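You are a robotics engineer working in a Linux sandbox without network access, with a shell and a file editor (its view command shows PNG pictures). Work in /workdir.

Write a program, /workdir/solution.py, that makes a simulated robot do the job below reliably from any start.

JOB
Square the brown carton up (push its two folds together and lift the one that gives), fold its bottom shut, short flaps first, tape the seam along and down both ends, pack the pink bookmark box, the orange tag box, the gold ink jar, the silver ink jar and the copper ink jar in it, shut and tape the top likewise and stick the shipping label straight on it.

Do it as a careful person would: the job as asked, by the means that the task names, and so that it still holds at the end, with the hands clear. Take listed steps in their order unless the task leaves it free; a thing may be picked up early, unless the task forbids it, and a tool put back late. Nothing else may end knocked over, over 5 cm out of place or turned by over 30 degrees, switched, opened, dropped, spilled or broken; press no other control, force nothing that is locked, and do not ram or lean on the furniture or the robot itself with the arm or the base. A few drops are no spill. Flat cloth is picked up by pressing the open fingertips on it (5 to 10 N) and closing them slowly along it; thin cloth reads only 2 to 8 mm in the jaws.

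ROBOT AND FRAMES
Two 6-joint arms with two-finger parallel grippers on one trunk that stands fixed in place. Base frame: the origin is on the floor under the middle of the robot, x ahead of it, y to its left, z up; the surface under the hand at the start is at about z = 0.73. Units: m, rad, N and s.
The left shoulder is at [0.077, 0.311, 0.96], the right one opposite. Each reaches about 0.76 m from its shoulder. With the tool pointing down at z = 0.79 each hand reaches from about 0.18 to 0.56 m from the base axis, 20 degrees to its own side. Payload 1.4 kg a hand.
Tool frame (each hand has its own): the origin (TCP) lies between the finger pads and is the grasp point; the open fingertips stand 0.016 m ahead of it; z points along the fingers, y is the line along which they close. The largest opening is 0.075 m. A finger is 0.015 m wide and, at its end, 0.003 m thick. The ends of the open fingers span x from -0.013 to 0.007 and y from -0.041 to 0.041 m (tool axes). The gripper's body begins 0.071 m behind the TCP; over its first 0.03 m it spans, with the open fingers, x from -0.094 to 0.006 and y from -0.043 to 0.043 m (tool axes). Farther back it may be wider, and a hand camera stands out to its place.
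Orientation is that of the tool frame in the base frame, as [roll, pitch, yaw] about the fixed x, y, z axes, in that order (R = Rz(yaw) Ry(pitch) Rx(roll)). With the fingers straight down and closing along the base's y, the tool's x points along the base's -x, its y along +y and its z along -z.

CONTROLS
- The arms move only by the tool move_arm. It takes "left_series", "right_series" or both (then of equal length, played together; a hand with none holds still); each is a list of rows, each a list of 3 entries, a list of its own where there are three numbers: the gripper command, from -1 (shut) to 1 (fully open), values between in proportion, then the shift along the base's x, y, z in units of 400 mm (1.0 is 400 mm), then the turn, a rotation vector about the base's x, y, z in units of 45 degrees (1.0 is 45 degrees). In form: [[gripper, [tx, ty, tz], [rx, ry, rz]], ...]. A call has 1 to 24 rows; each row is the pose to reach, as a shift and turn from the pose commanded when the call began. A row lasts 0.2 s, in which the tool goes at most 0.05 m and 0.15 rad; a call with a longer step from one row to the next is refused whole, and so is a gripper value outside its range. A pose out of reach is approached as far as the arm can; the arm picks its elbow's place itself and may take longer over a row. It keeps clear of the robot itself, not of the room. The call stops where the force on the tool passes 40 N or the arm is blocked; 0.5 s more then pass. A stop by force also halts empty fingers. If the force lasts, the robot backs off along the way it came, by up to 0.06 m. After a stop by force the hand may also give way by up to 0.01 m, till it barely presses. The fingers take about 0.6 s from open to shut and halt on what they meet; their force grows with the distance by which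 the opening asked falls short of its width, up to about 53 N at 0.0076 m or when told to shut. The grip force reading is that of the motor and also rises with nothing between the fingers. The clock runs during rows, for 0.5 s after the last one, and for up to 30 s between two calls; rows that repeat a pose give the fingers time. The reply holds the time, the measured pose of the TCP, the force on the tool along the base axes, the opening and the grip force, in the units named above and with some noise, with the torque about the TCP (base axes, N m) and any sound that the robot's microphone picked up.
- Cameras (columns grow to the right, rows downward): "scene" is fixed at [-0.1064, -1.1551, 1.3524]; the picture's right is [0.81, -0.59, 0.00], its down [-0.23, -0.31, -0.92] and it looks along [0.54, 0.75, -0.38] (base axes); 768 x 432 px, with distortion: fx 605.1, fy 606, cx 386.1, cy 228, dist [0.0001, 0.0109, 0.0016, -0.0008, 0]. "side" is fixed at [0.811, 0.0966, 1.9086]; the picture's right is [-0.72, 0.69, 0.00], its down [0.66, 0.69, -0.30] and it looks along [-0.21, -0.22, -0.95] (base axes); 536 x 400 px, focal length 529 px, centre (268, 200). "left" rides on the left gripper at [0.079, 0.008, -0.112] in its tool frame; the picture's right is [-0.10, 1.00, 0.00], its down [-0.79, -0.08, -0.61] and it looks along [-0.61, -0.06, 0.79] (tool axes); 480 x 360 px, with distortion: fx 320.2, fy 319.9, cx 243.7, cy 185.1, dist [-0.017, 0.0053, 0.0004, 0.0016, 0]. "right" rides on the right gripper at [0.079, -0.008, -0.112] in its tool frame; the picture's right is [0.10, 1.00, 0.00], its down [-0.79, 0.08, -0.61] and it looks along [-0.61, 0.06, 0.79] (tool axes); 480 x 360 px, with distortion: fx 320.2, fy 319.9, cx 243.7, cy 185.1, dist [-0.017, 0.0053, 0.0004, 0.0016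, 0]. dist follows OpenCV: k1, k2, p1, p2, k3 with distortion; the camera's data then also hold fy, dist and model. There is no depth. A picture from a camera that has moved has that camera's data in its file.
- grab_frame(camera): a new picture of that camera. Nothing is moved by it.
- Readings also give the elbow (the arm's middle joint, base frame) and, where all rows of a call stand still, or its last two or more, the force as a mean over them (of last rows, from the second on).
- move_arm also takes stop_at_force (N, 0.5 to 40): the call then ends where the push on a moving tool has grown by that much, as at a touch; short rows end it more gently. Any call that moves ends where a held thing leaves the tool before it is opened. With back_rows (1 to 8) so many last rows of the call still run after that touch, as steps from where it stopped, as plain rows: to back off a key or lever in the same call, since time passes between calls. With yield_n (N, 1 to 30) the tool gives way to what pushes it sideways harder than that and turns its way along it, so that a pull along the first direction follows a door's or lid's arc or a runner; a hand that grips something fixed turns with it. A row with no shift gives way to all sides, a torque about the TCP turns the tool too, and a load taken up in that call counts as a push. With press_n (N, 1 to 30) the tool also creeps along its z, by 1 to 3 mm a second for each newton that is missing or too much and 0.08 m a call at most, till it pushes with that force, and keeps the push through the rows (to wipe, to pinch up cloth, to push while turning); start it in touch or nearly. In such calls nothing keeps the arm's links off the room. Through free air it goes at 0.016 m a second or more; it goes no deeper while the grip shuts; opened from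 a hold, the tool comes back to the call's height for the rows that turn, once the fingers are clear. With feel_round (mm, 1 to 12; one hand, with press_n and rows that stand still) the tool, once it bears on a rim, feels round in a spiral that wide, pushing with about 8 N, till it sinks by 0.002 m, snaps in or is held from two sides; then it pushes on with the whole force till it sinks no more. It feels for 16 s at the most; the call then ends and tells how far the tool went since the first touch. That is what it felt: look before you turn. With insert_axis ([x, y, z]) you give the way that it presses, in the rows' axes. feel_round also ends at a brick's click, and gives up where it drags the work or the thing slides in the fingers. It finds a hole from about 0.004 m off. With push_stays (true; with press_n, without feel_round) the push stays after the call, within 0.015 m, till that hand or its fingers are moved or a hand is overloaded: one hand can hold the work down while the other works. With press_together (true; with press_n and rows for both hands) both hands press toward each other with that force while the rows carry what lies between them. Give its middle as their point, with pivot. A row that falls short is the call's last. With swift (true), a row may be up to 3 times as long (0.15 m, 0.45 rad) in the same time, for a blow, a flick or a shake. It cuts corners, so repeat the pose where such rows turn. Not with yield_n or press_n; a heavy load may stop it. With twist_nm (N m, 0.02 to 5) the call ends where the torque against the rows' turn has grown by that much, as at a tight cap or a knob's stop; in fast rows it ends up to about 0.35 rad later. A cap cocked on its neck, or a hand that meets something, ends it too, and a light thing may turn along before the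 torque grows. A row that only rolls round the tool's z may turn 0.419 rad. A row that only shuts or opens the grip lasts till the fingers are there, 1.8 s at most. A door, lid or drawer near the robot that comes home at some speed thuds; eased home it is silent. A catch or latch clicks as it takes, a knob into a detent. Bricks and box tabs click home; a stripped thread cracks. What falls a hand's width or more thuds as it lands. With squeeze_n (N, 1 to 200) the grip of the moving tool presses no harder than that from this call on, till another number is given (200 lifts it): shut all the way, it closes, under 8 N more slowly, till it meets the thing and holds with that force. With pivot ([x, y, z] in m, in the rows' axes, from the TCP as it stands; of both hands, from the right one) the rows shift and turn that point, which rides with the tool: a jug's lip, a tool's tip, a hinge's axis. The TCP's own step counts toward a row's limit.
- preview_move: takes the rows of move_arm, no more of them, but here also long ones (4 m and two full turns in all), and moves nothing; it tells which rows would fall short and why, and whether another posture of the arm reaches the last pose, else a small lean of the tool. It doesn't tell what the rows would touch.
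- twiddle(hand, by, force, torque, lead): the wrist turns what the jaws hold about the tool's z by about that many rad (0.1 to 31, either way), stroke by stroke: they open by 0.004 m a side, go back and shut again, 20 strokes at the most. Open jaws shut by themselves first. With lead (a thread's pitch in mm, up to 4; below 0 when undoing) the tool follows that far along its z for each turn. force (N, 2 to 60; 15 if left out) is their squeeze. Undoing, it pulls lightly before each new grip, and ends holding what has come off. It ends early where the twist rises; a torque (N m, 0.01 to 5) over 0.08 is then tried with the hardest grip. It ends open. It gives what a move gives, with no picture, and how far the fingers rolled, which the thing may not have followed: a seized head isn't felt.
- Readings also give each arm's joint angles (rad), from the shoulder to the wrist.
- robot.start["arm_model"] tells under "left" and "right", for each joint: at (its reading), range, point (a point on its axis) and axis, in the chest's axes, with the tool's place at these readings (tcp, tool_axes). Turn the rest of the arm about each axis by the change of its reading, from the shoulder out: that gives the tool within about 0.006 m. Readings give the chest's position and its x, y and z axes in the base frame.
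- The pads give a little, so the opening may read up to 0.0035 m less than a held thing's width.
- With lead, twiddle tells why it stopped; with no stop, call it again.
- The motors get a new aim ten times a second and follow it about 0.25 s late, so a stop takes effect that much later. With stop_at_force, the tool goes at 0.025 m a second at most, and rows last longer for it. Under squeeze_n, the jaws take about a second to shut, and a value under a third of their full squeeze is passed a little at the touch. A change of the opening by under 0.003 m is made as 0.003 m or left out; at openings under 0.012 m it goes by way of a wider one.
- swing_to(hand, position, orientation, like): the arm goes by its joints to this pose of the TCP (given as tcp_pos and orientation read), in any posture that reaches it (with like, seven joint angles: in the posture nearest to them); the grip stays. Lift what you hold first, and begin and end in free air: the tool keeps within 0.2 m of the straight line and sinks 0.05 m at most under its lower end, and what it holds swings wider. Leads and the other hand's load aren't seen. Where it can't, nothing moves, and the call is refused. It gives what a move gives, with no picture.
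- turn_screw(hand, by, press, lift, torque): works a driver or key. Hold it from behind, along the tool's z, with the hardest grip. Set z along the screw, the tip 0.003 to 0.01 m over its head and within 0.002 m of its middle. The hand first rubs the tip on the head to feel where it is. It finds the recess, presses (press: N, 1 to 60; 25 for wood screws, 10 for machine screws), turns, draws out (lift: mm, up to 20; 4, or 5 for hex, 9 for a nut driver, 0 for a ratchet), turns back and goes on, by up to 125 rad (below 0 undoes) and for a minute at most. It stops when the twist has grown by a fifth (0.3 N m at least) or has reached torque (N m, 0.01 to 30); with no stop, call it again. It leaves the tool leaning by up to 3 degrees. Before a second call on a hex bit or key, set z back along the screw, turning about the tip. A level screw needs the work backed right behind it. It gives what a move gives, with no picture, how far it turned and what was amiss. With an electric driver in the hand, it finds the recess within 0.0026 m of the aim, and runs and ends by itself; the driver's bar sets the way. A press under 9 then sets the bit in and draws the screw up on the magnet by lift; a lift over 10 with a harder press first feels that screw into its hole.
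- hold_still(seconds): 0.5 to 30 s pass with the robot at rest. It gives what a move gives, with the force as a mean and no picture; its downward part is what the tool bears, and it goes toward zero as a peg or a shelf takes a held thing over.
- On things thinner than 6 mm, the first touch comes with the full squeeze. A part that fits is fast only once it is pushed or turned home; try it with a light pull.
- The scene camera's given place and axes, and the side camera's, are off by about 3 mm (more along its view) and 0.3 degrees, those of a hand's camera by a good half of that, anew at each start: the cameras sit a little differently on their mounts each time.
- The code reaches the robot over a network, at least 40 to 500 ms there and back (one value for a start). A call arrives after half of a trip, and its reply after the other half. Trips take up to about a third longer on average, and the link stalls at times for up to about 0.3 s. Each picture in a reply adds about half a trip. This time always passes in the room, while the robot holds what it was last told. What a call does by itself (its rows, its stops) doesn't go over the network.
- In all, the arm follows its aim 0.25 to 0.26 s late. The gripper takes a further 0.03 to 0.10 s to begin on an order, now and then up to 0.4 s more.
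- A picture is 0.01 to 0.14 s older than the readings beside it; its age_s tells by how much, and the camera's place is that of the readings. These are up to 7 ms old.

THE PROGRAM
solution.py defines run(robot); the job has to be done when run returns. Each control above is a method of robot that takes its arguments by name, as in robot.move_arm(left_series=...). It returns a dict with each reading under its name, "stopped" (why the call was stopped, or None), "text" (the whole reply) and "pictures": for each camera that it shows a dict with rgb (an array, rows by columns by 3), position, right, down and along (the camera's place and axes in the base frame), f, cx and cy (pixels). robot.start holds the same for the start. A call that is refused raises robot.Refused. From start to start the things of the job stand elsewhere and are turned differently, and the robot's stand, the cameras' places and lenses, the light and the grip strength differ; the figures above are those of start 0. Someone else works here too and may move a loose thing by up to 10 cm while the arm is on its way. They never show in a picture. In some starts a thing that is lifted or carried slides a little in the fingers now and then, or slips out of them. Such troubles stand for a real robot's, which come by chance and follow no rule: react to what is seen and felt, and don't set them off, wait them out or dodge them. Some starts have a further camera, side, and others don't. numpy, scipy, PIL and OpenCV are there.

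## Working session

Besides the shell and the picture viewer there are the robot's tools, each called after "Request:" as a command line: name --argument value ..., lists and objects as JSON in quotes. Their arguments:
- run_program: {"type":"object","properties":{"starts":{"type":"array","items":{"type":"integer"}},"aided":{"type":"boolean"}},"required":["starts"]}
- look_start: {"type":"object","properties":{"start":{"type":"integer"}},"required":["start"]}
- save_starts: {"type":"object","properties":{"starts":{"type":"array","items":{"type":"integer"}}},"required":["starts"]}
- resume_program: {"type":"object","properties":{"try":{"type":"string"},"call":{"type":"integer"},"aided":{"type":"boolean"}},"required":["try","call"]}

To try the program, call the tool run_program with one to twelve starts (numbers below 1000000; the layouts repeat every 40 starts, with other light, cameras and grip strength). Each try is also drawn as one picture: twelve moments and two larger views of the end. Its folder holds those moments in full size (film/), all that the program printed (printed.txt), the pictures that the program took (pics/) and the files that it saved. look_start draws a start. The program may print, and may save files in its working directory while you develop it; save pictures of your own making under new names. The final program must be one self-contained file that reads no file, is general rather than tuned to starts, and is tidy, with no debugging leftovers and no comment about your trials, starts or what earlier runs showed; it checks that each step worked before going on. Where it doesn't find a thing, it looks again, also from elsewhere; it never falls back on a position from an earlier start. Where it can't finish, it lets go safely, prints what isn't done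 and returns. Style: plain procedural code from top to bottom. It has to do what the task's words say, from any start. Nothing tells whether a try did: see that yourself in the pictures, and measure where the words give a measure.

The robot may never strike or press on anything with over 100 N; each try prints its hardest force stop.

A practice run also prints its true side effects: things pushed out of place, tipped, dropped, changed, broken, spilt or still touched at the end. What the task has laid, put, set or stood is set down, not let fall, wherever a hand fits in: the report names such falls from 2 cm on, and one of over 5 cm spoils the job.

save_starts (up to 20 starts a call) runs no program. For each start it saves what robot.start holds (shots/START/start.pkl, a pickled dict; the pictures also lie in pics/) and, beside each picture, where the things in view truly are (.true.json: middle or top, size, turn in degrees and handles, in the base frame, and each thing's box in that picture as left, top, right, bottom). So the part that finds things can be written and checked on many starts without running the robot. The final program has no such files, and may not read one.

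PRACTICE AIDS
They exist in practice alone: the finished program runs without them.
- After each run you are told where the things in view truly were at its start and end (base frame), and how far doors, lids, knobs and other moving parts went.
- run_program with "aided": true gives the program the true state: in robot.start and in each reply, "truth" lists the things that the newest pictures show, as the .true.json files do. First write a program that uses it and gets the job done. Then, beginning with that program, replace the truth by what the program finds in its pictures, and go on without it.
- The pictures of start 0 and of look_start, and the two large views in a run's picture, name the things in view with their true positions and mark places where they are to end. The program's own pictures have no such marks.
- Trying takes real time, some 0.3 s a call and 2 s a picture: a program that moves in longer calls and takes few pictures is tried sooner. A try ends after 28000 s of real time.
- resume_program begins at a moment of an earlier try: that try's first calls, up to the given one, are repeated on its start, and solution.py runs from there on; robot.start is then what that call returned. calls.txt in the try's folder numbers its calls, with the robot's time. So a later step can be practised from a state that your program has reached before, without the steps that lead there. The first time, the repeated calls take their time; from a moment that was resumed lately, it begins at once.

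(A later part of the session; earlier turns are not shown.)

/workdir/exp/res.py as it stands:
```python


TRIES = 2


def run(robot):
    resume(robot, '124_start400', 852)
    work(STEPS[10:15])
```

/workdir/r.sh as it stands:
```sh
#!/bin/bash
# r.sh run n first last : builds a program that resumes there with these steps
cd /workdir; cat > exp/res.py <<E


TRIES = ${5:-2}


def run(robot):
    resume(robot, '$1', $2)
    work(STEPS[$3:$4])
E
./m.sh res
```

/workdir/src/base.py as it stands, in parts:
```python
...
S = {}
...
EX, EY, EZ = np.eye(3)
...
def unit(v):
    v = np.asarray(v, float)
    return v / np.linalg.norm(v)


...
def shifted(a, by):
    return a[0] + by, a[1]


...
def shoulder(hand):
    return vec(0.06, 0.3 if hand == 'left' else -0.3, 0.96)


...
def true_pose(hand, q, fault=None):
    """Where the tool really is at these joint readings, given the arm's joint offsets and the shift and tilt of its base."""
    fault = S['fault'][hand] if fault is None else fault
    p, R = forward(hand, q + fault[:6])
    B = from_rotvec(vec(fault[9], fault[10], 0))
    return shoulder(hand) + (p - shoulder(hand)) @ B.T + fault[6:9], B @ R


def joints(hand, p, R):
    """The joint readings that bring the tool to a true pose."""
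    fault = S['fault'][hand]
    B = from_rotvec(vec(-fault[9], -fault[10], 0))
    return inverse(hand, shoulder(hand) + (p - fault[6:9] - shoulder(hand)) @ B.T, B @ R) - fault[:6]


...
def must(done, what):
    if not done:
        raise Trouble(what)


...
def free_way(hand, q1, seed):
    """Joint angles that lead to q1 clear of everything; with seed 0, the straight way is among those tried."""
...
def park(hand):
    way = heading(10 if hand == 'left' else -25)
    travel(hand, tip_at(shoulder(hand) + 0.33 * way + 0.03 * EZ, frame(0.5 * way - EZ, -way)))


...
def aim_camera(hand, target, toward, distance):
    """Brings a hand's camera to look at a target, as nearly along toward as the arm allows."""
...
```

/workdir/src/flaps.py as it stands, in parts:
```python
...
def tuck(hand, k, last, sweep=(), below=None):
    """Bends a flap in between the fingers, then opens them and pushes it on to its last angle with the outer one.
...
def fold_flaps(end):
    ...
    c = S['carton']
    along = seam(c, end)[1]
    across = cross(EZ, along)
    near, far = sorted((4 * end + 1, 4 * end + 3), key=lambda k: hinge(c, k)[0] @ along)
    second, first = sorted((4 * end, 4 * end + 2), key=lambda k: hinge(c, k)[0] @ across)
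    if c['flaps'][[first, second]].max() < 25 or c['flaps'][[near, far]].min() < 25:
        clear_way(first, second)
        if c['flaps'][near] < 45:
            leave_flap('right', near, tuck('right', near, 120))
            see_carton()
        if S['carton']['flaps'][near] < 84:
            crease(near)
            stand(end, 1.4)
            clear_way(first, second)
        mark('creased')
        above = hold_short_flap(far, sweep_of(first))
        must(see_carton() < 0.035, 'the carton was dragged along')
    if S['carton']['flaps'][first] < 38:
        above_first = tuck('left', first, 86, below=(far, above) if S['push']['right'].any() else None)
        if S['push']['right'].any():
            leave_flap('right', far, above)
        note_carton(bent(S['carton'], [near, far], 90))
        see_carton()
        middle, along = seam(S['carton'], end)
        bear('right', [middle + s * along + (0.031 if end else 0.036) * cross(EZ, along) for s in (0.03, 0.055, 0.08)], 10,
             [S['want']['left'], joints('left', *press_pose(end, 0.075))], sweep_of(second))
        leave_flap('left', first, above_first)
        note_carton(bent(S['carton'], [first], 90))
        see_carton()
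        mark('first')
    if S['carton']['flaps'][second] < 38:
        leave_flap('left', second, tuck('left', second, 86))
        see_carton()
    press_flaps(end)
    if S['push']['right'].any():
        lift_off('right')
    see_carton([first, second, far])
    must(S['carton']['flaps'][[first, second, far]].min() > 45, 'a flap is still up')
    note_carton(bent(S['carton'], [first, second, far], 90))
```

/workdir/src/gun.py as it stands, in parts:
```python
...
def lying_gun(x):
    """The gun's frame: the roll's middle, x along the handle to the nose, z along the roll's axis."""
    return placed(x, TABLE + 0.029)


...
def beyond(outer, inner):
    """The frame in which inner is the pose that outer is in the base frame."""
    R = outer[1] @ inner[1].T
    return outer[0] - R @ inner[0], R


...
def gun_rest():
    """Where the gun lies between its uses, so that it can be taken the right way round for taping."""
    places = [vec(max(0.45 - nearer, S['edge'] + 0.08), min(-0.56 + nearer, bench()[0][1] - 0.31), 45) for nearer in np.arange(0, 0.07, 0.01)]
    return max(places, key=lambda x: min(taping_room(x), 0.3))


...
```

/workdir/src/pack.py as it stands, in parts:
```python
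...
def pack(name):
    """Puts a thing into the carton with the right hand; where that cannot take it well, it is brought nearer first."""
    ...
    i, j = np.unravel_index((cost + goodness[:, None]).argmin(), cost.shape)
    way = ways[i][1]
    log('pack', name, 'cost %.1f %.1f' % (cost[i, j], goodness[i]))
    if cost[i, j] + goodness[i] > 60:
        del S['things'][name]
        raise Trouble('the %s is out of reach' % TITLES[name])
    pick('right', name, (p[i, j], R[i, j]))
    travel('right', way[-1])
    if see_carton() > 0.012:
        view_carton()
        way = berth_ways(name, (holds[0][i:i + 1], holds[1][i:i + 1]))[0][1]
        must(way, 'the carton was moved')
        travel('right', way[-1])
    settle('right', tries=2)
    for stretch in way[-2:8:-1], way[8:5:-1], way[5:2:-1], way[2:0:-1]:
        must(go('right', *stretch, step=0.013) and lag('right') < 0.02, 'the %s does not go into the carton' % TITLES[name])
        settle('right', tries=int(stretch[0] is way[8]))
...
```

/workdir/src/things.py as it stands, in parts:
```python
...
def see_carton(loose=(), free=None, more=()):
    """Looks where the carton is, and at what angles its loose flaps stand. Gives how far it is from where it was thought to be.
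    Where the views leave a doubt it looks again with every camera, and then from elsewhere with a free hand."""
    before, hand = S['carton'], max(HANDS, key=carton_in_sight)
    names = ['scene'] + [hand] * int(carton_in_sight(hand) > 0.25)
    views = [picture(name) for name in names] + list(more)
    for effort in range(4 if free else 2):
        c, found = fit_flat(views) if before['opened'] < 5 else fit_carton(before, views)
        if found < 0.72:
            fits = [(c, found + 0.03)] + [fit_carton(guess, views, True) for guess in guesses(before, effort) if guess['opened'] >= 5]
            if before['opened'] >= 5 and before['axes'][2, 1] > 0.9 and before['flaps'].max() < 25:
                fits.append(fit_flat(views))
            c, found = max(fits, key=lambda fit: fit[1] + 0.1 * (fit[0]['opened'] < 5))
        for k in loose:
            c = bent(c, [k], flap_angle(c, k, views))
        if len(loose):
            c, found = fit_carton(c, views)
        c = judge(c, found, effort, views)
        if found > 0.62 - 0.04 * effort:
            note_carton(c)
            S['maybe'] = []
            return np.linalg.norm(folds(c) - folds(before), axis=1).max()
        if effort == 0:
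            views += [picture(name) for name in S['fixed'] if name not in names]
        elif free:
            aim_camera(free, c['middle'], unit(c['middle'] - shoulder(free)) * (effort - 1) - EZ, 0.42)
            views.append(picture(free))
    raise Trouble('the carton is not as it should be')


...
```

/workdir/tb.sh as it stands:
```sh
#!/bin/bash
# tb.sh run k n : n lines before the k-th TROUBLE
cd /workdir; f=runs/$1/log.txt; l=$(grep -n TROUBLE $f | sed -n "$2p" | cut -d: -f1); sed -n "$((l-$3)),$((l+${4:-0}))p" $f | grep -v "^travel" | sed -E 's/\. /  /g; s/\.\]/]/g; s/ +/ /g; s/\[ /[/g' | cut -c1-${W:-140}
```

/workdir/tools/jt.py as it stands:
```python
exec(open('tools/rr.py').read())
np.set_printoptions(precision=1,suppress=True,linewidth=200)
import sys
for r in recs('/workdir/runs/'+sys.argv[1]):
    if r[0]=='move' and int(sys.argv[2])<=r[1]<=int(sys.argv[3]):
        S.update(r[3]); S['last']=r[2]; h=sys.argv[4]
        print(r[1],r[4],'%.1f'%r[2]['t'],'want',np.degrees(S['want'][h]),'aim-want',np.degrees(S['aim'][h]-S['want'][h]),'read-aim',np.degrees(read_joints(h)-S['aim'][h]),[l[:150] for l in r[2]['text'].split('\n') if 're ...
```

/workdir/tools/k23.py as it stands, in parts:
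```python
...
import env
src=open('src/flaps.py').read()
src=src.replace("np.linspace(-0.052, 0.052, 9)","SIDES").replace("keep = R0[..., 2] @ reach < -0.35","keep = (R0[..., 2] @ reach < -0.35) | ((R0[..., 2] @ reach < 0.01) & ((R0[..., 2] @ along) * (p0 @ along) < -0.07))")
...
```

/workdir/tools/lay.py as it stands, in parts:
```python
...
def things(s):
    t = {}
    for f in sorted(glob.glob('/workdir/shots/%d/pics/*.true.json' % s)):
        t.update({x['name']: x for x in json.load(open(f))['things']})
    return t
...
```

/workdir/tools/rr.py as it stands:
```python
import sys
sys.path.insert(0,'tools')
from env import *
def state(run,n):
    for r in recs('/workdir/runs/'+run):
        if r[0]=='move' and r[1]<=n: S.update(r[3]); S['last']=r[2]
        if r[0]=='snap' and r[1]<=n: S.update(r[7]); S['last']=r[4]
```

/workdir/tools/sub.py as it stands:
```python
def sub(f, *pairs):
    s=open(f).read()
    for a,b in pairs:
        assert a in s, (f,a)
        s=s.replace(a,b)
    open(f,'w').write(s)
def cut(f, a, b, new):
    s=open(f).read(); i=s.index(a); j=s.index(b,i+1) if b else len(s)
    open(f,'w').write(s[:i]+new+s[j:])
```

```bash
cd /workdir && cat src/square.py src/turn.py
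```

```text
# ---------------------------------------------------------------- squaring the carton up

FACE = vec(0.007, 0, 0.016)


def slid(c, x, share=1.0):
    """The carton a share of the way to a place and turn."""
    return moved(c, rot(EZ, share * wrap(x[2] - bearing(c['axes'][:, 0]))), by=share * vec(*(x[:2] - c['middle'][:2]), 0))


def near_tray(*points):
    """What speaks against fingertips at these points of the table, as they may catch the tray's rim."""
    return (max(0.022 - gaps(np.array(points), S['things']['tray']).min(), 0) / 0.004) ** 2


def span():
    return np.linalg.norm(tip('left') - tip('right'))


def clasp_way(hand, states, side, offset, height, force):
    """The poses in which a hand's fingertips press on one side of the carton through its states, and their cost.
    The side, and the offset along it, are given in the carton's own axes. On the table, a sloping fingertip would ride up on the card."""
    stages, boxes, extra = [], obstacles('carton'), 0
    for s in states:
        at, into, R = (s['middle'] + s['axes'] @ (side + offset)) * vec(1, 1, 0) + height * EZ, -unit(s['axes'] @ side), tool_axes()
        overhang = (hand_shape(hand, 0)[:4, :3] @ (into @ R).T).max(0) - (TIP_CORNERS @ (into @ R).T).max(0)
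        R = R[(overhang < 0.003) & (R[:, 2, 2] < -0.72)]
        p = np.c_[touching(at, R, into)[0][:, :2], touching(at, R, -EZ)[0][:, 2]]
        ahead, up = TIP_CORNERS @ (into @ R).T, TIP_CORNERS @ R[:, 2].T
        slope = np.where(ahead > ahead.max(0) - 0.001, up, np.inf).min(0) - up.min(0)
        stages.append(dict(poses=(p, R), opening=0, boxes=boxes[1:], soft=plates(s), force=force * into / 2, off=0.02 * (EZ - into),
                           extra=(height == TABLE) * ((slope / 0.003) ** 2 + (np.maximum(R[..., 2] @ into - 0.35, 0) / 0.3) ** 2)))
        extra = max(extra, 3 * near_tray(at, at - 0.008 * into))
    way, cost = plan(hand, stages)
    return way, cost + extra


def level_push(hand, at, force):
    """A level force with so much of a downward one that a fingertip that meets nothing swings no higher."""
    q = joints(hand, *at)
    rest, pushed, raised = [p + R @ TIP for p, R in (forward(hand, q + strain(hand, q, f, TIP)) for f in (0 * EZ, force, EZ))]
    return force - (1.3 + max((pushed - rest)[2] / (raised - rest)[2], 0)) * EZ


def slide(x, clasps, height, force):
    """Clasps the carton between the two hands' fingertips and slides it toward a place and turn as far as the arms allow.
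    The clasps to choose from are (extra cost, side, offset along it)."""
    c, best = S['carton'], (60, None)
    for share, extra in ((1, 0), (0.65, 6), (0.35, 14)):
        states = [slid(c, x, t) for t in np.linspace(0, share, 4)]
        for more, side, offset in clasps:
            side = side * np.sign((c['axes'] @ side)[1])
            (left, cost), (right, cost2) = [clasp_way(hand, states, way, offset, height, force) for hand, way in zip(HANDS, (side, -side))]
            best = min(best, (cost + cost2 + extra + more, dict(left=left, right=right), states, side, offset), key=lambda b: b[0])
        if best[0] < extra + 7:
            break
    must(best[1], 'the hands cannot clasp the carton')
    _, ways, states, side, offset = best
    log('slide', 'cost %.1f' % best[0], c['middle'], round(bearing(c['axes'][:, 0])), '->', states[-1]['middle'], round(bearing(states[-1]['axes'][:, 0])), x, side, offset)

    def at(i, gap, rise, inward=0):
        outs = {hand: states[i]['axes'] @ unit(way) for hand, way in zip(HANDS, (side, -side))}
        forces = {h: -inward * out for h, out in outs.items()}
        if inward and height == TABLE:
            gone = {h: ways[h][i][0] - ways[h][0][0] for h in HANDS}
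            forces = {h: level_push(h, ways[h][i], forces[h] + 1.2 * gone[h] / (np.linalg.norm(gone[h]) + 0.003)) for h in HANDS}
        return {h: [shifted(ways[h][i], gap * out + rise * EZ) + (forces[h],)] for h, out in outs.items()}

    for hand, way in at(0, 0.02, 0.03).items():
        S['grip'][hand] = -1
        travel(hand, way[0][:2])
    must(see_carton() < 0.015, 'the carton was moved')
    S['maybe'] = states[1:]
    move(**at(0, 0.014, 0.008), step=0.015)
    settle(*HANDS, tries=1)
    move(**at(0, 0.013, 0), step=0.003)
    settle(*HANDS, tries=1)
    move(**at(0, -0.008, -0.001), step=0.004, rest=0)
    for i in range(len(states)):
        move(**at(i, -0.008, -0.001, force), step=0.012, turn=0.08, rest=3 if i == 3 else 0)
        log('   span %.0f' % (1000 * (span() - 2 * np.linalg.norm(side))))
        if span() < 2 * np.linalg.norm(side) - 0.022:
            break
    move(**at(i, 0.006, 0.003), rest=0)
    move(**at(i, 0.02, 0.03), step=0.012)
    note_carton(states[i])


def stop_pose(foot, u, twist, height, lean=28):
    """The left fingers as a stop at the carton's left fold. At this lean their upper edge is as high as the fold's crease."""
    return touching(foot + height * EZ, rot(EZ, twist) @ rot(cross(u, EZ), -lean) @ frame(-EZ, cross(EZ, u)), -EZ)


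def lifter_pose(foot, u, opened, lean, tilt, twist=0):
    """The flat of the right fingers leaning over the fold that gives."""
    a = np.radians(opened)
    fold = foot - LONG * u + WIDE * (np.sin(a) * EZ - np.cos(a) * u) - min(opened / 15, 1) * (0.002 * EZ + 0.003 * u)
    return tip_at(fold + 0.001 * EZ, rot(cross(u, EZ), -lean) @ frame(-EZ, rot(EZ, twist) @ u) @ rot(EX, tilt), FACE)


def diagonal_push(u, opened, force, down):
    a = np.radians(opened)
    slope = min(np.tan(0.6 * a), WIDE * np.sin(a) / (LONG + WIDE * np.cos(a))) if opened < 90 else 0.7
    return -force * u - down * EZ, force * (u - slope * EZ)


def fold_foot(c):
    return folds(c)[1] * vec(1, 1, 0) + TABLE * EZ + 0.001 * c['axes'][:, 0]


def squaring_ways(c):
    """How hard it is for the soft arms to push the carton's folds together where it lies, and the best leans of the two hands for it."""
    foot, u, boxes = fold_foot(c), c['axes'][:, 0], obstacles('carton')[1:]

    def strained(hand, at, force):
        return (max(lead(hand, at, force * (c['opened'] < 30)) - 0.11, 0) / 0.01) ** 2

    stop, cost = easiest('left', [(abs(twist) / 30 + strained('left', stop_pose(foot, u, twist, 0), -22 * u - 10 * EZ),
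                                   [(*stop_pose(foot + 0.012 * u, u, twist, h), twist) for h in (0, 0.04)]) for twist in range(-20, 51, 10)], boxes, 0)
    lifter, cost2 = easiest('right', [(abs(tilt) / 40 + twist / 20 + strained('right', lifter_pose(foot, u, 10, 12, tilt, twist), 25 * u),
                                       [(*lifter_pose(foot, u, a, 14, tilt, twist), tilt, twist) for a in (c['opened'], 75)]) for tilt in range(-30, 31, 10) for twist in (0, 15, 30)], boxes, 0)
    return cost + cost2 + near_tray(foot + 0.02 * u), stop[0][2], lifter[0][2:]


def squaring_place():
    """The place and turn at which the flat carton is squared most easily, with its cost."""
    c, side = S['carton'], corners(S['things']['tray'])[:, 1].min()
    outline = np.array([[a, 0, b] for a in np.linspace(-1, 1, 9) for b in np.linspace(-1, 1, 5)]) * vec((LONG + WIDE) / 2, 0, TALL / 2 + FLAP)
    places = []
    for x in [vec(ahead, side - aside, yaw) for ahead in max(S['edge'] + 0.065, 0.36) + np.arange(0, 0.05, 0.02) for aside in (0.21, 0.24, 0.27) for yaw in range(60, 86, 5)]:
        s = slid(c, x)
        clear = gaps(s['middle'] + outline @ s['axes'].T, obstacles('carton')[1:]).min()
        if clear > 0.008:
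            places.append((squaring_ways(s)[0] + (max(0.025 - clear, 0) / 0.01) ** 2 + near_tray(fold_foot(s) + 0.03 * s['axes'][:, 0]), x))
    return min(places, key=lambda place: place[0]) if places else (np.inf, None)


def bring_to_square():
    """Slides the flat carton to where it is squared more easily, as long as that gains something."""
    (least, x), before = squaring_place(), np.inf
    for _ in range(5):
        cost = squaring_ways(S['carton'])[0]
        log('squaring here %.1f there %.1f' % (cost, least), x)
        if cost < max(least + 1.5, 4) or before - 1 < cost < 15:
            return
        slide(x, [(abs(offset) * 15, (LONG + WIDE) / 2 * EX, offset * EZ) for offset in (0, -0.03, 0.03)] + [(3, (TALL / 2 + FLAP) * EZ, 0)], TABLE, 3.5)
        view_carton()
        before = cost


def lift_fold(twist, spin):
    """The left fingers stop one fold; the right ones push the other toward it and lift it to 75 degrees. Gives the place of the stop.
    The force that it takes depends on just where the stop meets the fold, so each attempt leans it differently."""
    c, slant = S['carton'], (28, 23, 35)[S['attempt'] % 3]
    u, first = c['axes'][:, 0], c['opened'] if c['opened'] > 8 else 0
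    foot, ahead = fold_foot(c) + 0.012 * u, 0 * u

    def lifter(opened, lean, by):
        return shifted(lifter_pose(foot, u, opened, lean, *spin), by)

    S['grip'] = {hand: -1 for hand in HANDS}
    travel('left', stop_pose(foot + 0.006 * u, u, twist, 0.04))
    travel('right', lifter(first, 12, 0.04 * EZ - 0.032 * u))
    must(see_carton() < 0.008, 'the carton was moved')
    move(left=[stop_pose(foot + 0.002 * u, u, twist, 0.008, slant)], right=[lifter(first, 12, 0.009 * EZ - 0.026 * u)], step=0.015)
    settle(*HANDS, tries=2)
    move(left=[stop_pose(foot, u, twist, -0.002, slant) + (-3 * EZ,)], right=[lifter(first, 12, 0.001 * EZ - 0.026 * u)], step=0.003)
    push(left=-8 * EZ)
    go('right', lifter(first, 12, 0.001 * EZ), step=0.003)
    if not first:
        push(left=-4 * u - 8 * EZ, right=7 * u)
        must(lag('right') < 0.022, 'the right hand has missed the fold')
        ahead = u * ((tip('right') - within(goal('right'), (FACE, np.eye(3)))[0]) @ u)
        go('right', lifter(0, 12, ahead + 0.02 * EZ), step=0.005)
        log('hard', slant)
        for force in (14, 18, 21, 24, 26, 27, 27):
            must(push(left=(4 - force) * u - 10 * EZ, right=force * u) and lag('right') < 0.03, 'the hands cannot push the folds together')
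    flat = span()
    for opened, force in ((15, 24), (20, 20), (25, 17), (30, 14), (40, 10), (50, 7), (60, 5), (75, 4)):
        left, right = diagonal_push(u, opened, force, 3 + force / 4)
        if opened > first:
            must(move(left=[stop_pose(foot, u, twist, -0.002) + (0.85 * left,)], right=[lifter(opened, 14, ahead) + (right,)], step=0.01, rest=0), 'the carton does not give')
        if opened == 40 and not first and span() > flat:
            go('right', lifter(20, 14, ahead) + (8 * u,), lifter(0, 12, ahead + 0.004 * EZ), step=0.01)
            push(left=-4 * EZ, right=0 * u)
            raise Trouble('the fold does not give')
    note_carton(moved(reopened(c, 75), by=0.012 * u))
    must(see_carton() < 0.06 and S['carton']['opened'] > 55, 'the fold did not lift')
    return foot


def overbend(foot, u, twist, spin):
    """Leads the half open carton to where the arms can press it well past square, so that it stays square when it springs back."""
    u2 = heading(120)
    feet = [bench()[0] + vec(0, -aside, TABLE) + LONG / 2 * u2 for aside in (0.04, 0.052, 0.064, 0.076)]
    foot2 = easiest('left', [(k / 2, [(*stop_pose(at + 0.005 * u2, u2, 0, 0.014, 62), at)]) for k, at in enumerate(feet)], obstacles('carton')[1:], 0)[0][0][2]
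    late = easiest('right', [(abs(t) / 80, [(*lifter_pose(foot2, u2, a, lean, t), t) for a, lean in ((75, 5), (100, 14), (135, 25))]) for t in range(-50, 51, 10)],
                   obstacles('carton')[1:], 0)[0][0][2]

    def lean_on(t, opened, force, off=0):
        at, way = foot + (foot2 - foot) * t, heading(bearing(u) + t * wrap(bearing(u2) - bearing(u)))
        left, right = diagonal_push(way, opened, force, 0)
        lifter = lifter_pose(at, way, opened, np.interp(opened, [80, 100, 135], [14 - 9 * t, 14, 25]), spin[0] + (late - spin[0]) * t, spin[1] * (1 - t))
        stop = stop_pose(at, way, twist * (1 - t), np.interp(opened, [75, 90], [0.012, 0.02]), np.interp(opened, [75, 90], [28, 62]))
        move(left=[stop + (left,)], right=[shifted(lifter, off * EZ) + (right,)], step=0.01, rest=0)

    for t, opened in ((0, 75), (0.1, 75), (0.4, 75), (0.7, 75), (1, 75), (1, 90), (1, 105), (1, 120), (1, 135)):
        lean_on(t, opened, 4)
    stay(*HANDS, rows=10)
    for opened, off in ((120, 0), (105, 0.002), (95, 0.008), (90, 0.018)):
        lean_on(1, opened, 0, off)
    move(left=[stop_pose(foot2 + ahead * u2, u2, 0, height, lean) for ahead, height, lean in ((0.008, 0.035, 55), (0.03, 0.07, 45))], right=[shifted(goal('right'), 0.01 * EZ - 0.04 * u2)])
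    c = reopened(S['carton'], 86)
    note_carton(moved(c, rot(EZ, bearing(u2) - bearing(c['axes'][:, 0])), fold_foot(c), foot2 - fold_foot(c)))


def square_up():
    view_carton()
    if S['carton']['opened'] < 8:
        bring_to_square()
    if S['carton']['opened'] < 76:
        u, (cost, twist, spin) = S['carton']['axes'][:, 0], squaring_ways(S['carton'])
        log('square', twist, spin, 'cost %.1f' % cost)
        S['point']['right'] = FACE
        overbend(lift_fold(twist, spin), u, twist, spin)
        S['point']['right'] = TIP
        view_carton()
    must(S['carton']['opened'] >= 76, 'the carton does not stay square')


# ---------------------------------------------------------------- turning the carton over

def lay_down():
    """Clasps the standing carton between the two hands' fingertips and lifts it, so that it swings onto its far wall."""
    c, (place, yaw) = S['carton'], bench()
    place, yaw, along = place - 0.03 * EY, yaw - 6, seam(c, 0)[1]
    spot = c['axes'].T @ (0.042 * cross(along, EZ) - 0.022 * EZ)
    turn = wrap(yaw - bearing(along), 180)
    start, end = c['middle'] + c['axes'] @ spot, place + rot(EZ, turn) @ rot(along, -90) @ c['axes'] @ spot
    states = []
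    for tipped, share, lift in ((0, 0, 0), (25, 0, 0), (50, 0, 0.006), (105, 0.5, 0.03), (105, 1, 0.03), (90, 1, 0)):
        s = on_table(moved(c, rot(EZ, turn * share) @ rot(along, -tipped)))
        states.append((moved(s, by=(start + (end - start) * share - s['middle'] - s['axes'] @ spot) * vec(1, 1, 0) + lift * EZ), rot(EZ, turn * share) @ along))
    ways, sides = {}, {'left': 1, 'right': -1}
    for hand, side in sides.items():
        S['grip'][hand] = -1
        stages = [touches(s['middle'] + s['axes'] @ spot - side * (LONG / 2 + CARD) * line, side * line, boxes=obstacles('carton'), soft=plates(s), force=6 * line)
                  for s, line in states]
        for i in (0, -1):
            stages[i]['off'] = -0.03 * side * states[i][1]
        ways[hand], cost = plan(hand, stages)
        log('clasp', hand, 'cost %.1f' % cost)
        must(ways[hand], 'the %s hand cannot clasp the carton' % hand)

    def at(i, gap=0.0, force=0):
        return {h: [shifted(ways[h][i], -gap * side * states[i][1]) + (force * side * states[i][1],)] for h, side in sides.items()}

    for hand, way in at(0, 0.025).items():
        travel(hand, way[0][:2])
    settle(*HANDS, tries=1)
    must(see_carton() < 0.012, 'the carton was moved')
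    S['maybe'] = [states[i][0] for i in (0, 3, 5)]
    move(**at(0, 0.002), step=0.01, rest=0)
    for i in range(len(states)):
        move(**at(i, 0, 9), step=0.01, turn=0.08, rest=8 if i == 2 else 1)
    move(**at(-1))
    move(**at(-1, 0.03), step=0.015)
    note_carton(states[-1][0])
    must(max(map(lag, HANDS)) < 0.025, 'a hand is caught on the carton')


def swinging(c, axis, angle, place, yaw):
    """States of a carton that is lifted, tipped about a level axis, turned by yaw and set down at a place."""
    def state(share, lift):
        s = on_table(moved(c, rot(EZ, yaw * share ** 1.5) @ rot(axis, angle * min(1, 1.15 * share))))
        return moved(s, by=(place - c['middle']) * vec(1, 1, 0) * share + lift * EZ)

    count = int(max(abs(angle), abs(yaw)) / 20) + 2
    return [c] + [state(i / count, 0 if S['packed'] else 0.018) for i in range(count + 1)] + [state(1, 0)]


def flap_holds(hand, states, flaps):
    """The easiest way to take the carton through its states by one of these flaps: cost and tool poses, the first and last off the flap.
    The flap's hinge gives enough for the hand to lean a little as the carton comes upright."""
    best, c, boxes = (np.inf, None), states[0], obstacles('carton')
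    for k in flaps:
        at, reach, normal = flap_frame(c, k)
        spots = [at + reach * (FLAP - 0.018) + hinge(c, k)[1] * side for side in (-0.025, 0, 0.025)]
        p, R = [np.concatenate(part) for part in zip(*[pinches(spot, normal, 0)['poses'] for spot in spots])]
        off = p + 0.05 * reach - 0.02 * R[..., 2]
        cost = sum(pose_costs(hand, at, R, boxes + plates(c), None, 0.035) for at in (p, off)) + 100 * (R[..., 2] @ reach > -0.3)
        p, off, R, cost = p[cost < 20], off[cost < 20], R[cost < 20], cost[cost < 20]
        for lean in (0, 6, 12) if len(cost) else ():
            way = [(s['middle'] + (at - c['middle']) @ c['axes'] @ s['axes'].T,
                    rot(cross(s['middle'] - shoulder(hand), EZ), lean * (abs(s['axes'][2, 2]) - abs(c['axes'][2, 2]))) @ s['axes'] @ c['axes'].T @ R)
                   for s, at in [(c, off)] + [(s, p) for s in states] + [(states[-1], off)]]
            total = cost + (lean / 4) ** 2 + np.max([pose_costs(hand, p, R, boxes) for p, R in way], 0)
            i = total.argmin()
            best = min(best, (total[i], [(p[i], R[i]) for p, R in way]), key=lambda b: b[0])
    return best


def take_round(choices, flaps):
    """Takes the carton by a flap through the easiest of several (extra cost, list of states). Tells whether any was within reach."""
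    (cost, way), extra, states = min(((flap_holds('right', states, flaps), extra, states) for extra, states in choices), key=lambda b: b[0][0] + b[1])
    log('round', 'cost %.1f' % cost, [i for i, s in enumerate(choices) if s[1] is states])
    if cost > 60:
        return False
    open_to('right', 0.035)
    travel('right', way[0])
    settle('right', tries=1)
    go('right', way[1], step=0.008)
    must(grip('right', 0, rows=4, squeeze_n=50 if S['packed'] else 15) > 0.001, 'the fingers missed the flap')
    S['maybe'] = states[::3]
    must(go('right', *way[2:-2], step=0.02, turn=0.1) and width('right') > 0.001, 'the carton slipped from the fingers')
    go('right', shifted(way[-2], -0.003 * EZ), step=0.006)
    grip('right', 0.035, squeeze_n=200)
    go('right', way[-1], step=0.02)
    note_carton(states[-1])
    return True


def stand(end, leeway=1.0):
    """Brings the carton to stand at its working place with this end up."""
    (place, yaw), flaps, shifts = bench(), range(4 * end, 4 * end + 4), 0
    for k in range(7):
        view_carton()
        c = S['carton']
        out, turn = hinge(c, 4 * end)[3], wrap(yaw - bearing(c['axes'][:, 0]), 180)
        if out[2] < -0.5:
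            lay_down()
        elif out[2] < 0.5 and c['opened'] < 76:
            square_up()
        elif out[2] < 0.5:
            choices = [(0, swinging(c, cross(out, EZ), 90, place, spin)) for spin in range(-153, -80, 10)]
            choices.append((12 + 8 * k, swinging(c, EX, 0, place - 0.03 * EY, wrap(yaw - 97 - bearing(out)))))
            must(take_round(choices, flaps), 'no flap of the carton is within reach')
        elif max(abs(turn) / 5, np.linalg.norm((c['middle'] - place)[:2]) / 0.015) < leeway + 0.15 * max(k - 2, 0):
            return
        else:
            shifts += 1
            if shifts % 3 == 0 or not take_round([(0, swinging(c, EX, 0, place, turn))], [j for j in flaps if c['flaps'][j] < 25]):
                slide(vec(*place[:2], bearing(c['axes'][:, 0]) + turn), [(0, (LONG / 2 + CARD) * EX, 0), (3, (WIDE / 2 + CARD) * EY, 0)], c['middle'][2] + 0.015, 6.5)
    raise Trouble('the carton does not come to stand where it should')
```

```bash
cd /workdir && python3 - <<'E'
exec(open('tools/sub.py').read())
sub('src/things.py',
('''            S['maybe'] = []
            return np''','''            S['maybe'] = []
            if effort > 1:
                park(free)
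            return np'''),
('''        elif free:
            aim_camera(free, c['middle'], unit(c['middle'] - shoulder(free)) * (effort - 1) - EZ, 0.42)''','''        elif free and effort < 3:
            S['grip'][free] = -1
            aim_camera(free, c['middle'], unit(c['middle'] - shoulder(free)) * (1 if free == 'left' else effort - 1) - effort * EZ, 0.42)'''),
)
sub('src/flaps.py',
('''tuck('right', near, 120))
            see_carton()''','''tuck('right', near, 120))
            see_carton(free='left')'''),
("must(see_carton() < 0.035","must(see_carton(free='left') < 0.035"),
('''[near, far], 90))
        see_carton()''','''[near, far], 90))
        see_carton(free='right')'''),
('''[first], 90))
        see_carton()''','''[first], 90))
        see_carton(free='left')'''),
('''tuck('left', second, 86))
        see_carton()''','''tuck('left', second, 86))
        see_carton(free='left')'''),
("see_carton([first, second, far])","see_carton([first, second, far], 'right')"))
sub('src/pack.py',("if see_carton() > 0.012:","if see_carton(free='left') > 0.012:"))
E
grep -n "MARK\|STEP\|TROUBLE" runs/124_start411/log.txt | sed -n '20,50p'; grep -n "TROUBLE" runs/124_start{393,394,405,406,407,412}/log.txt
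```

```text
775:MARK packing the pink bookmark box 494
776:STEP packing the orange tag box 494 910.8
809:MARK packing the orange tag box 521
810:STEP packing the gold ink jar 521 961.9
830:TROUBLE 536 the gold ink jar slipped from the fingers
844:STEP packing the gold ink jar 546 1004.2
858:TROUBLE 555 the gold ink jar was moved
867:STEP packing the gold ink jar 561 1032.4
900:MARK packing the gold ink jar 588
901:STEP packing the silver ink jar 588 1084.4
956:MARK packing the silver ink jar 632
957:STEP packing the copper ink jar 632 1167.7
989:MARK packing the copper ink jar 658
990:STEP shutting and taping the top 658 1212.2
1037:MARK creased 697
1063:TROUBLE 720 the carton is not as it should be
1073:STEP shutting and taping the top 727 1316.1
1092:MARK creased 740
1116:TROUBLE 761 the carton is not as it should be
1126:STEP shutting and taping the top 768 1383.3
1145:MARK creased 781
1167:TROUBLE 800 the carton is not as it should be
1177:STEP shutting and taping the top 807 1451.2
1196:MARK creased 820
1220:TROUBLE 841 the carton is not as it should be
1230:STEP shutting and taping the top 848 1521.4
1249:MARK creased 861
1306:MARK first 913
1348:MARK shut 947
1412:MARK steady 984
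1488:MARK shutting and taping the top 1025
runs/124_start393/log.txt:571:TROUBLE 362 the right arm was stopped on its way
runs/124_start393/log.txt:1389:TROUBLE 920 the right arm was stopped on its way
runs/124_start393/log.txt:1560:TROUBLE 1015 the right arm was stopped on its way
runs/124_start394/log.txt:709:TROUBLE 461 the orange tag box does not go down
runs/124_start405/log.txt:415:TROUBLE 263 the left arm does not get where it should
runs/124_start405/log.txt:509:TROUBLE 330 the flap does not fold
runs/124_start405/log.txt:927:TROUBLE 608 the orange tag box was moved
runs/124_start406/log.txt:451:TROUBLE 297 a flap is still up
runs/124_start407/log.txt:535:TROUBLE 337 the tape tore
runs/124_start407/log.txt:1053:TROUBLE 677 the copper ink jar was moved
runs/124_start412/log.txt:717:TROUBLE 463 the orange tag box was moved
runs/124_start412/log.txt:774:TROUBLE 506 the orange tag box does not go down
```

```bash
cd /workdir && python3 - <<'E'
exec(open('tools/sub.py').read())
sub('src/things.py',("* (1 if free == 'left' else effort - 1) - effort * EZ, 0.42)","* (2 - effort) - EZ, 0.42)"))
E
for k in 1 2 3; do W=170 ./tb.sh 124_start393 $k 7 4; echo; done; W=170 ./tb.sh 124_start394 1 16; W=170 ./tb.sh 124_start412 2 14; ./r.sh 124_start411 658 10 11
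```

```text
 ! heard: snap
 #360 l [435 -98 933] e [0 5 -10] F [-1 0 -2] w0.0/33 
heard ripripripripripripripripripripripripripsnap
 #361 l [386 361 990] e [1 3 -0] F [2 -0 2] w0.0/33 
 #362 r [635 -188 1119] e [224 446 336] F [-2 0 -4] w21.8/50 stopped in row 24 (right hand): the arm was blocked; the commanded pos
TROUBLE 362 the right arm was stopped on its way
 #363 r [645 -186 1181] e [11 2 32] F [-5 -2 -8] w21.8/50 
 #364 r [426 -644 822] e [20 0 39] F [-2 3 -4] w21.8/50 
 #365 r [408 -646 803] e [3 -2 20] F [-3 5 -5] w21.8/50 

 ! heard: snap
 #918 l [455 -131 863] e [-1 2 -7] F [-1 0 -2] w0.0/6 
heard ripripripripripripripripripripripripripsnap
 #919 l [383 358 990] e [-2 1 -0] F [2 0 2] w0.0/6 
 #920 r [621 -146 1124] e [209 488 341] F [-1 -0 -3] w21.8/50 stopped in row 24 (right hand): the arm was blocked; the commanded pos
TROUBLE 920 the right arm was stopped on its way
 #921 r [625 -145 1148] e [5 1 13] F [-3 -2 -8] w21.8/50 
 #922 r [482 -607 844] e [67 27 61] F [-6 5 -4] w21.8/50 
 #923 r [415 -639 800] e [0 -4 17] F [-2 4 -4] w21.8/51 

 ! heard: snap
 #1013 l [459 -137 862] e [-2 3 -8] F [2 -1 -2] w0.0/39 
heard ripripripripripripripripripripripripsnap
 #1014 l [382 359 989] e [-3 1 -1] F [2 -1 1] w0.0/38 
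 #1015 r [611 -421 1030] e [200 213 247] F [0 1 -3] w21.8/50 stopped in row 24 (right hand): the arm was blocked; the commanded pos
TROUBLE 1015 the right arm was stopped on its way
 #1016 r [622 -423 1078] e [11 -2 18] F [-5 1 -7] w21.8/50 
 #1017 r [426 -657 797] e [6 -3 14] F [-4 6 -4] w21.8/50 
 #1018 r [424 -655 753] e [4 -2 10] F [-2 3 -4] w21.8/50 

 #447 r [367 8 750] e [1 2 3] F [0 0 2] w75.0/0 
 #448 r [366 6 747] e [0 1 -0] F [0 1 2] w75.0/0 
 #449 r [366 5 745] e [0 -0 -2] F [0 -1 3] w53.8/25 
 #450 r [364 2 799] e [-2 -3 -8] F [0 -1 -2] w53.8/25 
 #451 r [432 -303 932] e [0 1 -6] F [4 -0 -0] w53.8/25 
 #452 r [429 -301 932] e [-3 2 -5] F [4 1 -0] w53.8/25 
 see #453 0 ['sc'] found 0.74 [428 -255 783] yaw 126 open 88 [90 90 90 90 3 1 1 -1] ERR [-1 -4 1] rot [0 -0 0] open 1 flaps [90 90 90 90 1 1 0 -1]
 #454 r [431 -303 936] e [-1 -0 -1] F [3 1 -1] w53.8/25 
 #455 r [434 -304 937] e [2 -0 -0] F [4 1 -0] w53.8/25 
 #456 r [432 -303 905] e [-0 -0 1] F [0 -0 1] w53.8/25 
 #457 r [435 -303 855] e [3 -0 2] F [-1 -1 1] w53.8/25 
 #458 r [431 -304 854] e [-1 -1 0] F [-4 -0 -2] w53.8/26 
 #459 r [441 -304 814] e [9 -1 11] F [-2 -1 4] w53.8/26 
 #460 r [430 -304 775] e [-2 -1 5] F [-1 0 3] w53.8/25 
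 #461 r [431 -303 773] e [-1 -0 23] F [-3 -0 15] w53.8/25 
TROUBLE 461 the orange tag box does not go down
 #494 r [425 26 773] e [-0 2 2] F [0 0 1] w74.9/0 
 #495 r [425 27 746] e [1 3 3] F [0 -0 2] w74.9/0 
 #496 r [425 25 743] e [0 1 0] F [-2 -2 1] w74.9/0 
 #497 r [425 24 743] e [1 0 0] F [-3 -2 1] w53.9/21 
 #498 r [424 23 793] e [-1 -1 -10] F [0 -1 -2] w53.9/20 
 #499 r [462 -259 940] e [-0 1 0] F [-5 -1 -3] w53.9/21 
 see #500 0 ['sc'] found 0.63 [442 -203 783] yaw 132 open 89 [90 90 90 90 0 0 -0 0] ERR [-3 -4 1] rot [0 -0 0] open 0 flaps [90 90 90 90 1 1 -1 -1]
 #501 r [463 -259 907] e [0 2 1] F [0 0 -1] w53.9/21 
 #502 r [461 -259 856] e [-1 1 1] F [0 1 1] w53.9/22 
 #503 r [461 -260 856] e [-1 -0 0] F [-5 -1 -1] w53.9/21 
 #504 r [465 -260 812] e [2 -0 7] F [-1 1 3] w53.9/21 
 #505 r [462 -262 777] e [-1 -2 5] F [1 0 7] w53.9/21 
 #506 r [463 -263 775] e [1 -2 23] F [-3 -1 12] w53.9/21 
TROUBLE 506 the orange tag box does not go down
```

Request:
resume_program --try "124_start411" --call 658 --aided true

```text
start 411: the program ran to its end; ended at 1539 s after 198 calls; force stops 0; side effects: none; picture: runs/126_start411/film.png
truly, at the start (base frame, m): brown carton middle [0.324, -0.244, 0.732], turned -78.0 degrees; pink bookmark box middle [0.289, 0.049, 0.746], turned -93.0 degrees; brown carton inside top [0.28, -0.253, 0.808], turned -78.0 degrees; orange tag box middle [0.374, 0.044, 0.75], turned -93.0 degrees; gold ink jar middle [0.455, 0.103, 0.754], turned -93.0 degrees; silver ink jar middle [0.452, 0.039, 0.754], turned -93.0 degrees; copper ink jar middle [0.448, -0.025, 0.754], turned -93.0 degrees; shipping label middle [0.566, -0.001, 0.805], turned -104.0 degrees; brown carton left wall middle [0.317, -0.21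, 0.738], turned to 2.0 degrees (shut 90.0, open 0.0); brown carton left bottom flap middle [0.234, -0.227, 0.738], turned to 0.0 degrees (shut 90.0, open 0.0); brown carton front bottom flap middle [0.237, -0.263, 0.732], turned to 0.0 degrees (shut 90.0, open 0.0); brown carton left top flap middle [0.4, -0.192, 0.738], turned to 0.0 degrees (shut 90.0, open 0.0); brown carton front top flap middle [0.411, -0.226, 0.732], turned to 0.0 degrees (shut 90.0, open 0.0); brown carton back wall middle [0.355, -0.391, 0.741], turned to 178.0 degrees (shut 90.0, open 0.0); brown carton back bottom flap middle [0.268, -0.409, 0.741], turned to 0.0 degrees (shut 90.0, open 0.0); brown carton back top flap middle [0.442, -0.373, 0.741], turned to 0.0 degrees (shut 90.0, open 0.0)
truly, at the end (base frame, m): brown carton middle [0.489, -0.173, 0.782], turned -52.0 degrees; pink bookmark box middle [0.468, -0.212, 0.749], turned 129.0 degrees; shipping label middle [0.566, -0.001, 0.805], turned -104.0 degrees; brown carton back top flap middle [0.401, -0.249, 0.833], turned to 90.0 degrees (shut 90.0, open 0.0); brown carton right top flap middle [0.474, -0.282, 0.829], turned to 90.0 degrees (shut 90.0, open 0.0); brown carton back wall middle [0.371, -0.272, 0.782], turned to 92.2 degrees (shut 90.0, open 0.0); brown carton right wall middle [0.499, -0.311, 0.782], turned to 87.8 degrees (shut 90.0, open 0.0); red tape gun middle [0.42, -0.59, 0.759], turned 45.0 degrees; brown carton front top flap middle [0.459, -0.197, 0.833], turned to 90.3 degrees (shut 90.0, open 0.0); brown carton left top flap middle [0.386, -0.164, 0.828], turned to 91.6 degrees (shut 90.0, open 0.0); orange t-shirt middle [0.601, 0.303, 0.766], its own corners (two of the hem, then the upper outer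 ends) [[0.605, 0.224, 0.735], [0.597, 0.296, 0.735], [0.699, 0.352, 0.735], [0.524, 0.248, 0.735]], the middle of its top edge [0.624, 0.387, 0.739], 21% lying open; brown carton back bottom flap middle [0.401, -0.249, 0.732], turned to 90.0 degrees (shut 90.0, open 0.0); shirt basket middle [0.61, 0.3, 0.772], turned 0.0 degrees; brown carton left wall middle [0.361, -0.134, 0.782], turned to 87.8 degrees (shut 90.0, open 0.0); order tray middle [0.369, 0.044, 0.735], turned -93.0 degrees
truly, parts that move: brown carton left wall turns from 90 (shut) to 0 (open) degrees: 2 at the start, 2 to 135 on the way, 87.8 at the end; brown carton left bottom flap turns from 90 (shut) to 0 (open) degrees: 0 at the start, -0.4 to 98.2 on the way, 89.7 at the end; brown carton front bottom flap turns from 90 (shut) to 0 (open) degrees: 0 at the start, 0 to 90.3 on the way, 90 at the end; brown carton left top flap turns from 90 (shut) to 0 (open) degrees: 0 at the start, -3.4 to 172 on the way, 91.6 at the end; brown carton front top flap turns from 90 (shut) to 0 (open) degrees: 0 at the start, 0 to 90.4 on the way, 90.3 at the end; brown carton back wall turns from 90 (shut) to 0 (open) degrees: 178 at the start, 45 to 178 on the way, 92.2 at the end; brown carton back bottom flap turns from 90 (shut) to 0 (open) degrees: 0 at the start, -7.6 to 90 on the way, 90 at the end; brown carton back top flap turns from 90 (shut) to 0 (open) degrees: 0 at the start, -2.2 to 90.1 on the way, 90 at the end
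The carton is packed, taped and labelled.
```

```bash
cd /workdir && grep -n "see #" runs/126_start411/log.txt | cut -c1-150 | head -12; grep -n "^travel\|#36[0-3] \|#35[6-9] " runs/124_start393/log.txt | sed -n '/#356/,/#363/p' | cut -c1-400; python3 tools/jt.py 124_start393 357 364 right; cat > /tmp/a.py <<'E'
exec(open('tools/rr.py').read())
state('124_start393',361)
end = beyond(lying_gun(gun_rest()), S['hold'])
q=free_way('right', joints('right',*shifted(end,0.04*EZ)),0)
for a in q: print(np.degrees(a).round(0), (1000*true_pose('right',a)[0]).round(0))
E
python3 /tmp/a.py
```

```text
6:  see #661 0 ['sc', 'le'] found 0.79 [ 428. -230.  783.] yaw 131 open 88 [90. 90. 90. 90.  2.  1.  1. -1.] ERR [ 0. -5. -0.] rot [ 0. -0.  0.] open 
26:  see #678 0 ['sc'] found 0.24 [ 430. -232.  783.] yaw 130 open 90 [90. 90. 90. 90.  3. 60.  1. -1.] ERR [ 1. -8.  0.] rot [ 0. -0.  0.] open 2 fla
27:  see #679 1 ['sc', 'si'] found 0.64 [ 429. -229.  783.] yaw 131 open 90 [90. 90. 90. 90.  1. 61.  1.  2.] ERR [-0. -5.  0.] rot [ 0. -0.  2.] open
43:  see #692 0 ['sc', 'le'] found 0.69 [ 431. -230.  783.] yaw 128 open 90 [90. 90. 90. 90.  2. 88.  2.  1.] ERR [ 1. -6.  0.] rot [ 0. -0.  0.] open
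68:  see #714 0 ['sc'] found 0.23 [ 430. -228.  783.] yaw 126 open 90 [90. 90. 90. 90.  2. 88.  2. 98.] ERR [ 0. -9.  0.] rot [-0.  0. -0.] open 2 fla
69:  see #715 1 ['sc', 'si'] found 0.54 [ 429. -225.  783.] yaw 127 open 90 [90. 90. 90. 90.  3. 88.  2. 98.] ERR [-1. -6.  0.] rot [-0.  0.  1.] open
74:  see #718 2 ['sc', 'si', 'le'] found 0.71 [ 430. -224.  783.] yaw 127 open 90 [90. 90. 90. 90.  3. 88.  2. 98.] ERR [-0. -5.  0.] rot [-0.  0.  0.
97:  see #738 0 ['sc', 'ri'] found 0.75 [ 430. -231.  783.] yaw 128 open 90 [90. 90. 90. 90. 86. 90. -2. 90.] ERR [ 1. -8.  1.] rot [-0.  0. -0.] open
106:  see #745 0 ['sc'] found 0.67 [ 430. -227.  783.] yaw 128 open 90 [90. 90. 90. 90. 90. 90. -2. 90.] ERR [ 1. -5.  1.] rot [-0.  0. -1.] open 2 fl
130:  see #767 0 ['sc'] found 0.72 [ 430. -229.  783.] yaw 127 open 90 [90. 90. 90. 90. 90. 90. 45. 90.] ERR [ 1. -6.  1.] rot [ 0.  0. -1.] open 2 fl
148:  see #779 0 ['sc', 'ri'] found 0.75 [ 430. -226.  783.] yaw 128 open 89 [90. 90. 90. 90. 88. 90. 92. 88.] ERR [ 0. -4.  1.] rot [-0.  0. -0.] ope
267:  see #845 0 ['sc', 'le'] found 0.80 [ 429. -226.  783.] yaw 127 open 89 [90. 90. 90. 90. 90. 90. 90. 90.] ERR [-1. -4.  1.] rot [-0.  0. -0.] ope
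558:  #356 r [ 345. -102.  858.] e [  3. -13.   5.] F [-3.  3. -3.] w21.8/50 
561:  #357 r [341. -90. 854.] e [ 1. -4.  2.] F [ 1. -4. -5.] w21.8/50 
562:  #358 r [306. -54. 866.] e [-0. -0. -1.] F [ 1. -3. -5.] w21.8/50 
563:  #359 r [306. -55. 958.] e [-1. -1.  0.] F [ 1.  1. -5.] w21.8/50 
565:  #360 l [435. -98. 933.] e [  0.   5. -10.] F [-1.  0. -2.] w0.0/33 
567:travel left 0.009 [0.012 0.068]
568:  #361 l [386. 361. 990.] e [ 1.  3. -0.] F [ 2. -0.  2.] w0.0/33 
569:travel right 0.003 [0.056 0.013]
570:  #362 r [ 635. -188. 1119.] e [224. 446. 336.] F [-2.  0. -4.] w21.8/50 stopped in row 24 (right hand): the arm was blocked; the commanded pos
572:  #363 r [ 645. -186. 1181.] e [11.  2. 32.] F [-5. -2. -8.] w21.8/50 
357 ['right'] 647.2 want [ 88.6  -3.5 140.5 -26.4 -59.1 -32.8] aim-want [ 0.4  0.1 -1.9 -1.1 -2.9 -1.8] read-aim [-0.4 -0.2  2.3  0.6  2.3  1.2] []
358 ['right'] 649.4 want [ 94.8   1.6 129.8 -15.4 -64.6 -26.7] aim-want [ 0.4  0.1 -1.9 -0.2 -3.4 -1.6] read-aim [-0.3 -0.3  2.3 -0.2  3.5  1.5] []
359 ['right'] 651.0 want [ 94.8  -5.  114.5   6.4 -64.5 -26.7] aim-want [ 0.3 -1.9 -2.  -0.3 -3.2 -1.7] read-aim [-0.1  1.5  2.2  0.6  3.   2. ] []
360 ['left'] 653.0 want [ 94.8  -5.  114.5   6.4 -64.5 -26.7] aim-want [ 0.3 -1.9 -2.  -0.3 -3.2 -1.7] read-aim [-0.1  1.4  2.2  0.8  3.1  1.8] []
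361 ['left'] 656.0 want [ 94.8  -5.  114.5   6.4 -64.5 -26.7] aim-want [ 0.3 -1.9 -2.  -0.3 -3.2 -1.7] read-aim [-0.   1.5  2.2  0.7  2.9  1.9] []
362 ['right'] 662.4 want [-58.   61.7  59.5  59.8  21.2  76.7] aim-want [ 70.  -49.7  16.3 -55.1 -26.5 -45. ] read-aim [-0.5  4.1  2.8  6.8 -1.5 -2.4] []
363 ['right'] 663.8 want [11.5 17.6 69.8 18.8 -6.7 29.2] aim-want [-0.  -0.8 -2.5 -5.   0.3  1.1] read-aim [ 0.1  0.9  0.9  0.3 -0.5 -1.3] []
364 ['right'] 669.2 want [-59.2  63.2  56.7  61.5  21.1  75.8] aim-want [ 2.1 -3.1 -0.7  0.3  4.4 -0.5] read-aim [ 1.7 -4.3  3.2 -2.7 -9.3  1.2] []
travel right 0.003 [0.056 0.013]
[ 90.  -2. 110.   2. -61. -25.] [ 236.   66. 1103.]
[ 84.   0. 106.  -3. -57. -24.] [ 267.   83. 1119.]
[ 79.   3. 102.  -8. -53. -23.] [ 302.   97. 1138.]
[ 74.   6.  98. -13. -49. -22.] [ 339.  105. 1159.]
[ 68.   8.  94. -18. -45. -20.] [ 378.  108. 1183.]
[ 63.  13.  92. -19. -41. -15.] [ 422.  109. 1156.]
[ 57.  18.  91. -21. -37. -10.] [ 467.  104. 1127.]
[ 52.  22.  89. -21. -33.  -5.] [ 509.   89. 1104.]
[ 46.  23.  88. -19. -29.  -0.] [ 542.   60. 1098.]
[ 40.  24.  86. -16. -26.   5.] [ 573.   29. 1093.]
[ 35.  22.  84. -11. -22.  10.] [ 592.  -12. 1105.]
[ 29.  18.  83.  -4. -18.  15.] [ 599.  -57. 1125.]
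[ 24.  16.  81.   2. -14.  20.] [ 606. -100. 1137.]
[ 18.  15.  80.   6. -10.  25.] [ 614. -140. 1141.]
[12. 15. 78. 10. -6. 30.] [ 617. -180. 1146.]
[ 7. 14. 77. 14. -3. 35.] [ 617. -220. 1151.]
[ 1. 15. 75. 17.  1. 40.] [ 620. -259. 1149.]
[-4. 16. 74. 19.  5. 45.] [ 620. -298. 1148.]
[-9. 18. 73. 24.  6. 47.] [ 618. -335. 1121.]
[-13.  24.  71.  26.   8.  50.] [ 624. -375. 1077.]
[-18.  28.  70.  29.   9.  53.] [ 619. -412. 1042.]
[-22.  33.  69.  31.  10.  55.] [ 613. -451.  999.]
[-27.  40.  68.  31.  12.  58.] [ 606. -490.  945.]
[-31.  48.  67.  30.  13.  61.] [ 594. -528.  880.]
[-36.  49.  66.  36.  14.  63.] [ 563. -553.  870.]
[-40.  52.  64.  41.  16.  66.] [ 533. -577.  852.]
[-45.  53.  63.  47.  17.  69.] [ 500. -595.  847.]
[-49.  54.  62.  53.  19.  71.] [ 467. -611.  844.]
[-54.  56.  61.  58.  20.  74.] [ 436. -625.  831.]
[-58.  62.  60.  60.  21.  77.] [ 406. -639.  797.]
[-58.  62.  60.  60.  21.  77.] [ 406. -639.  797.]
```

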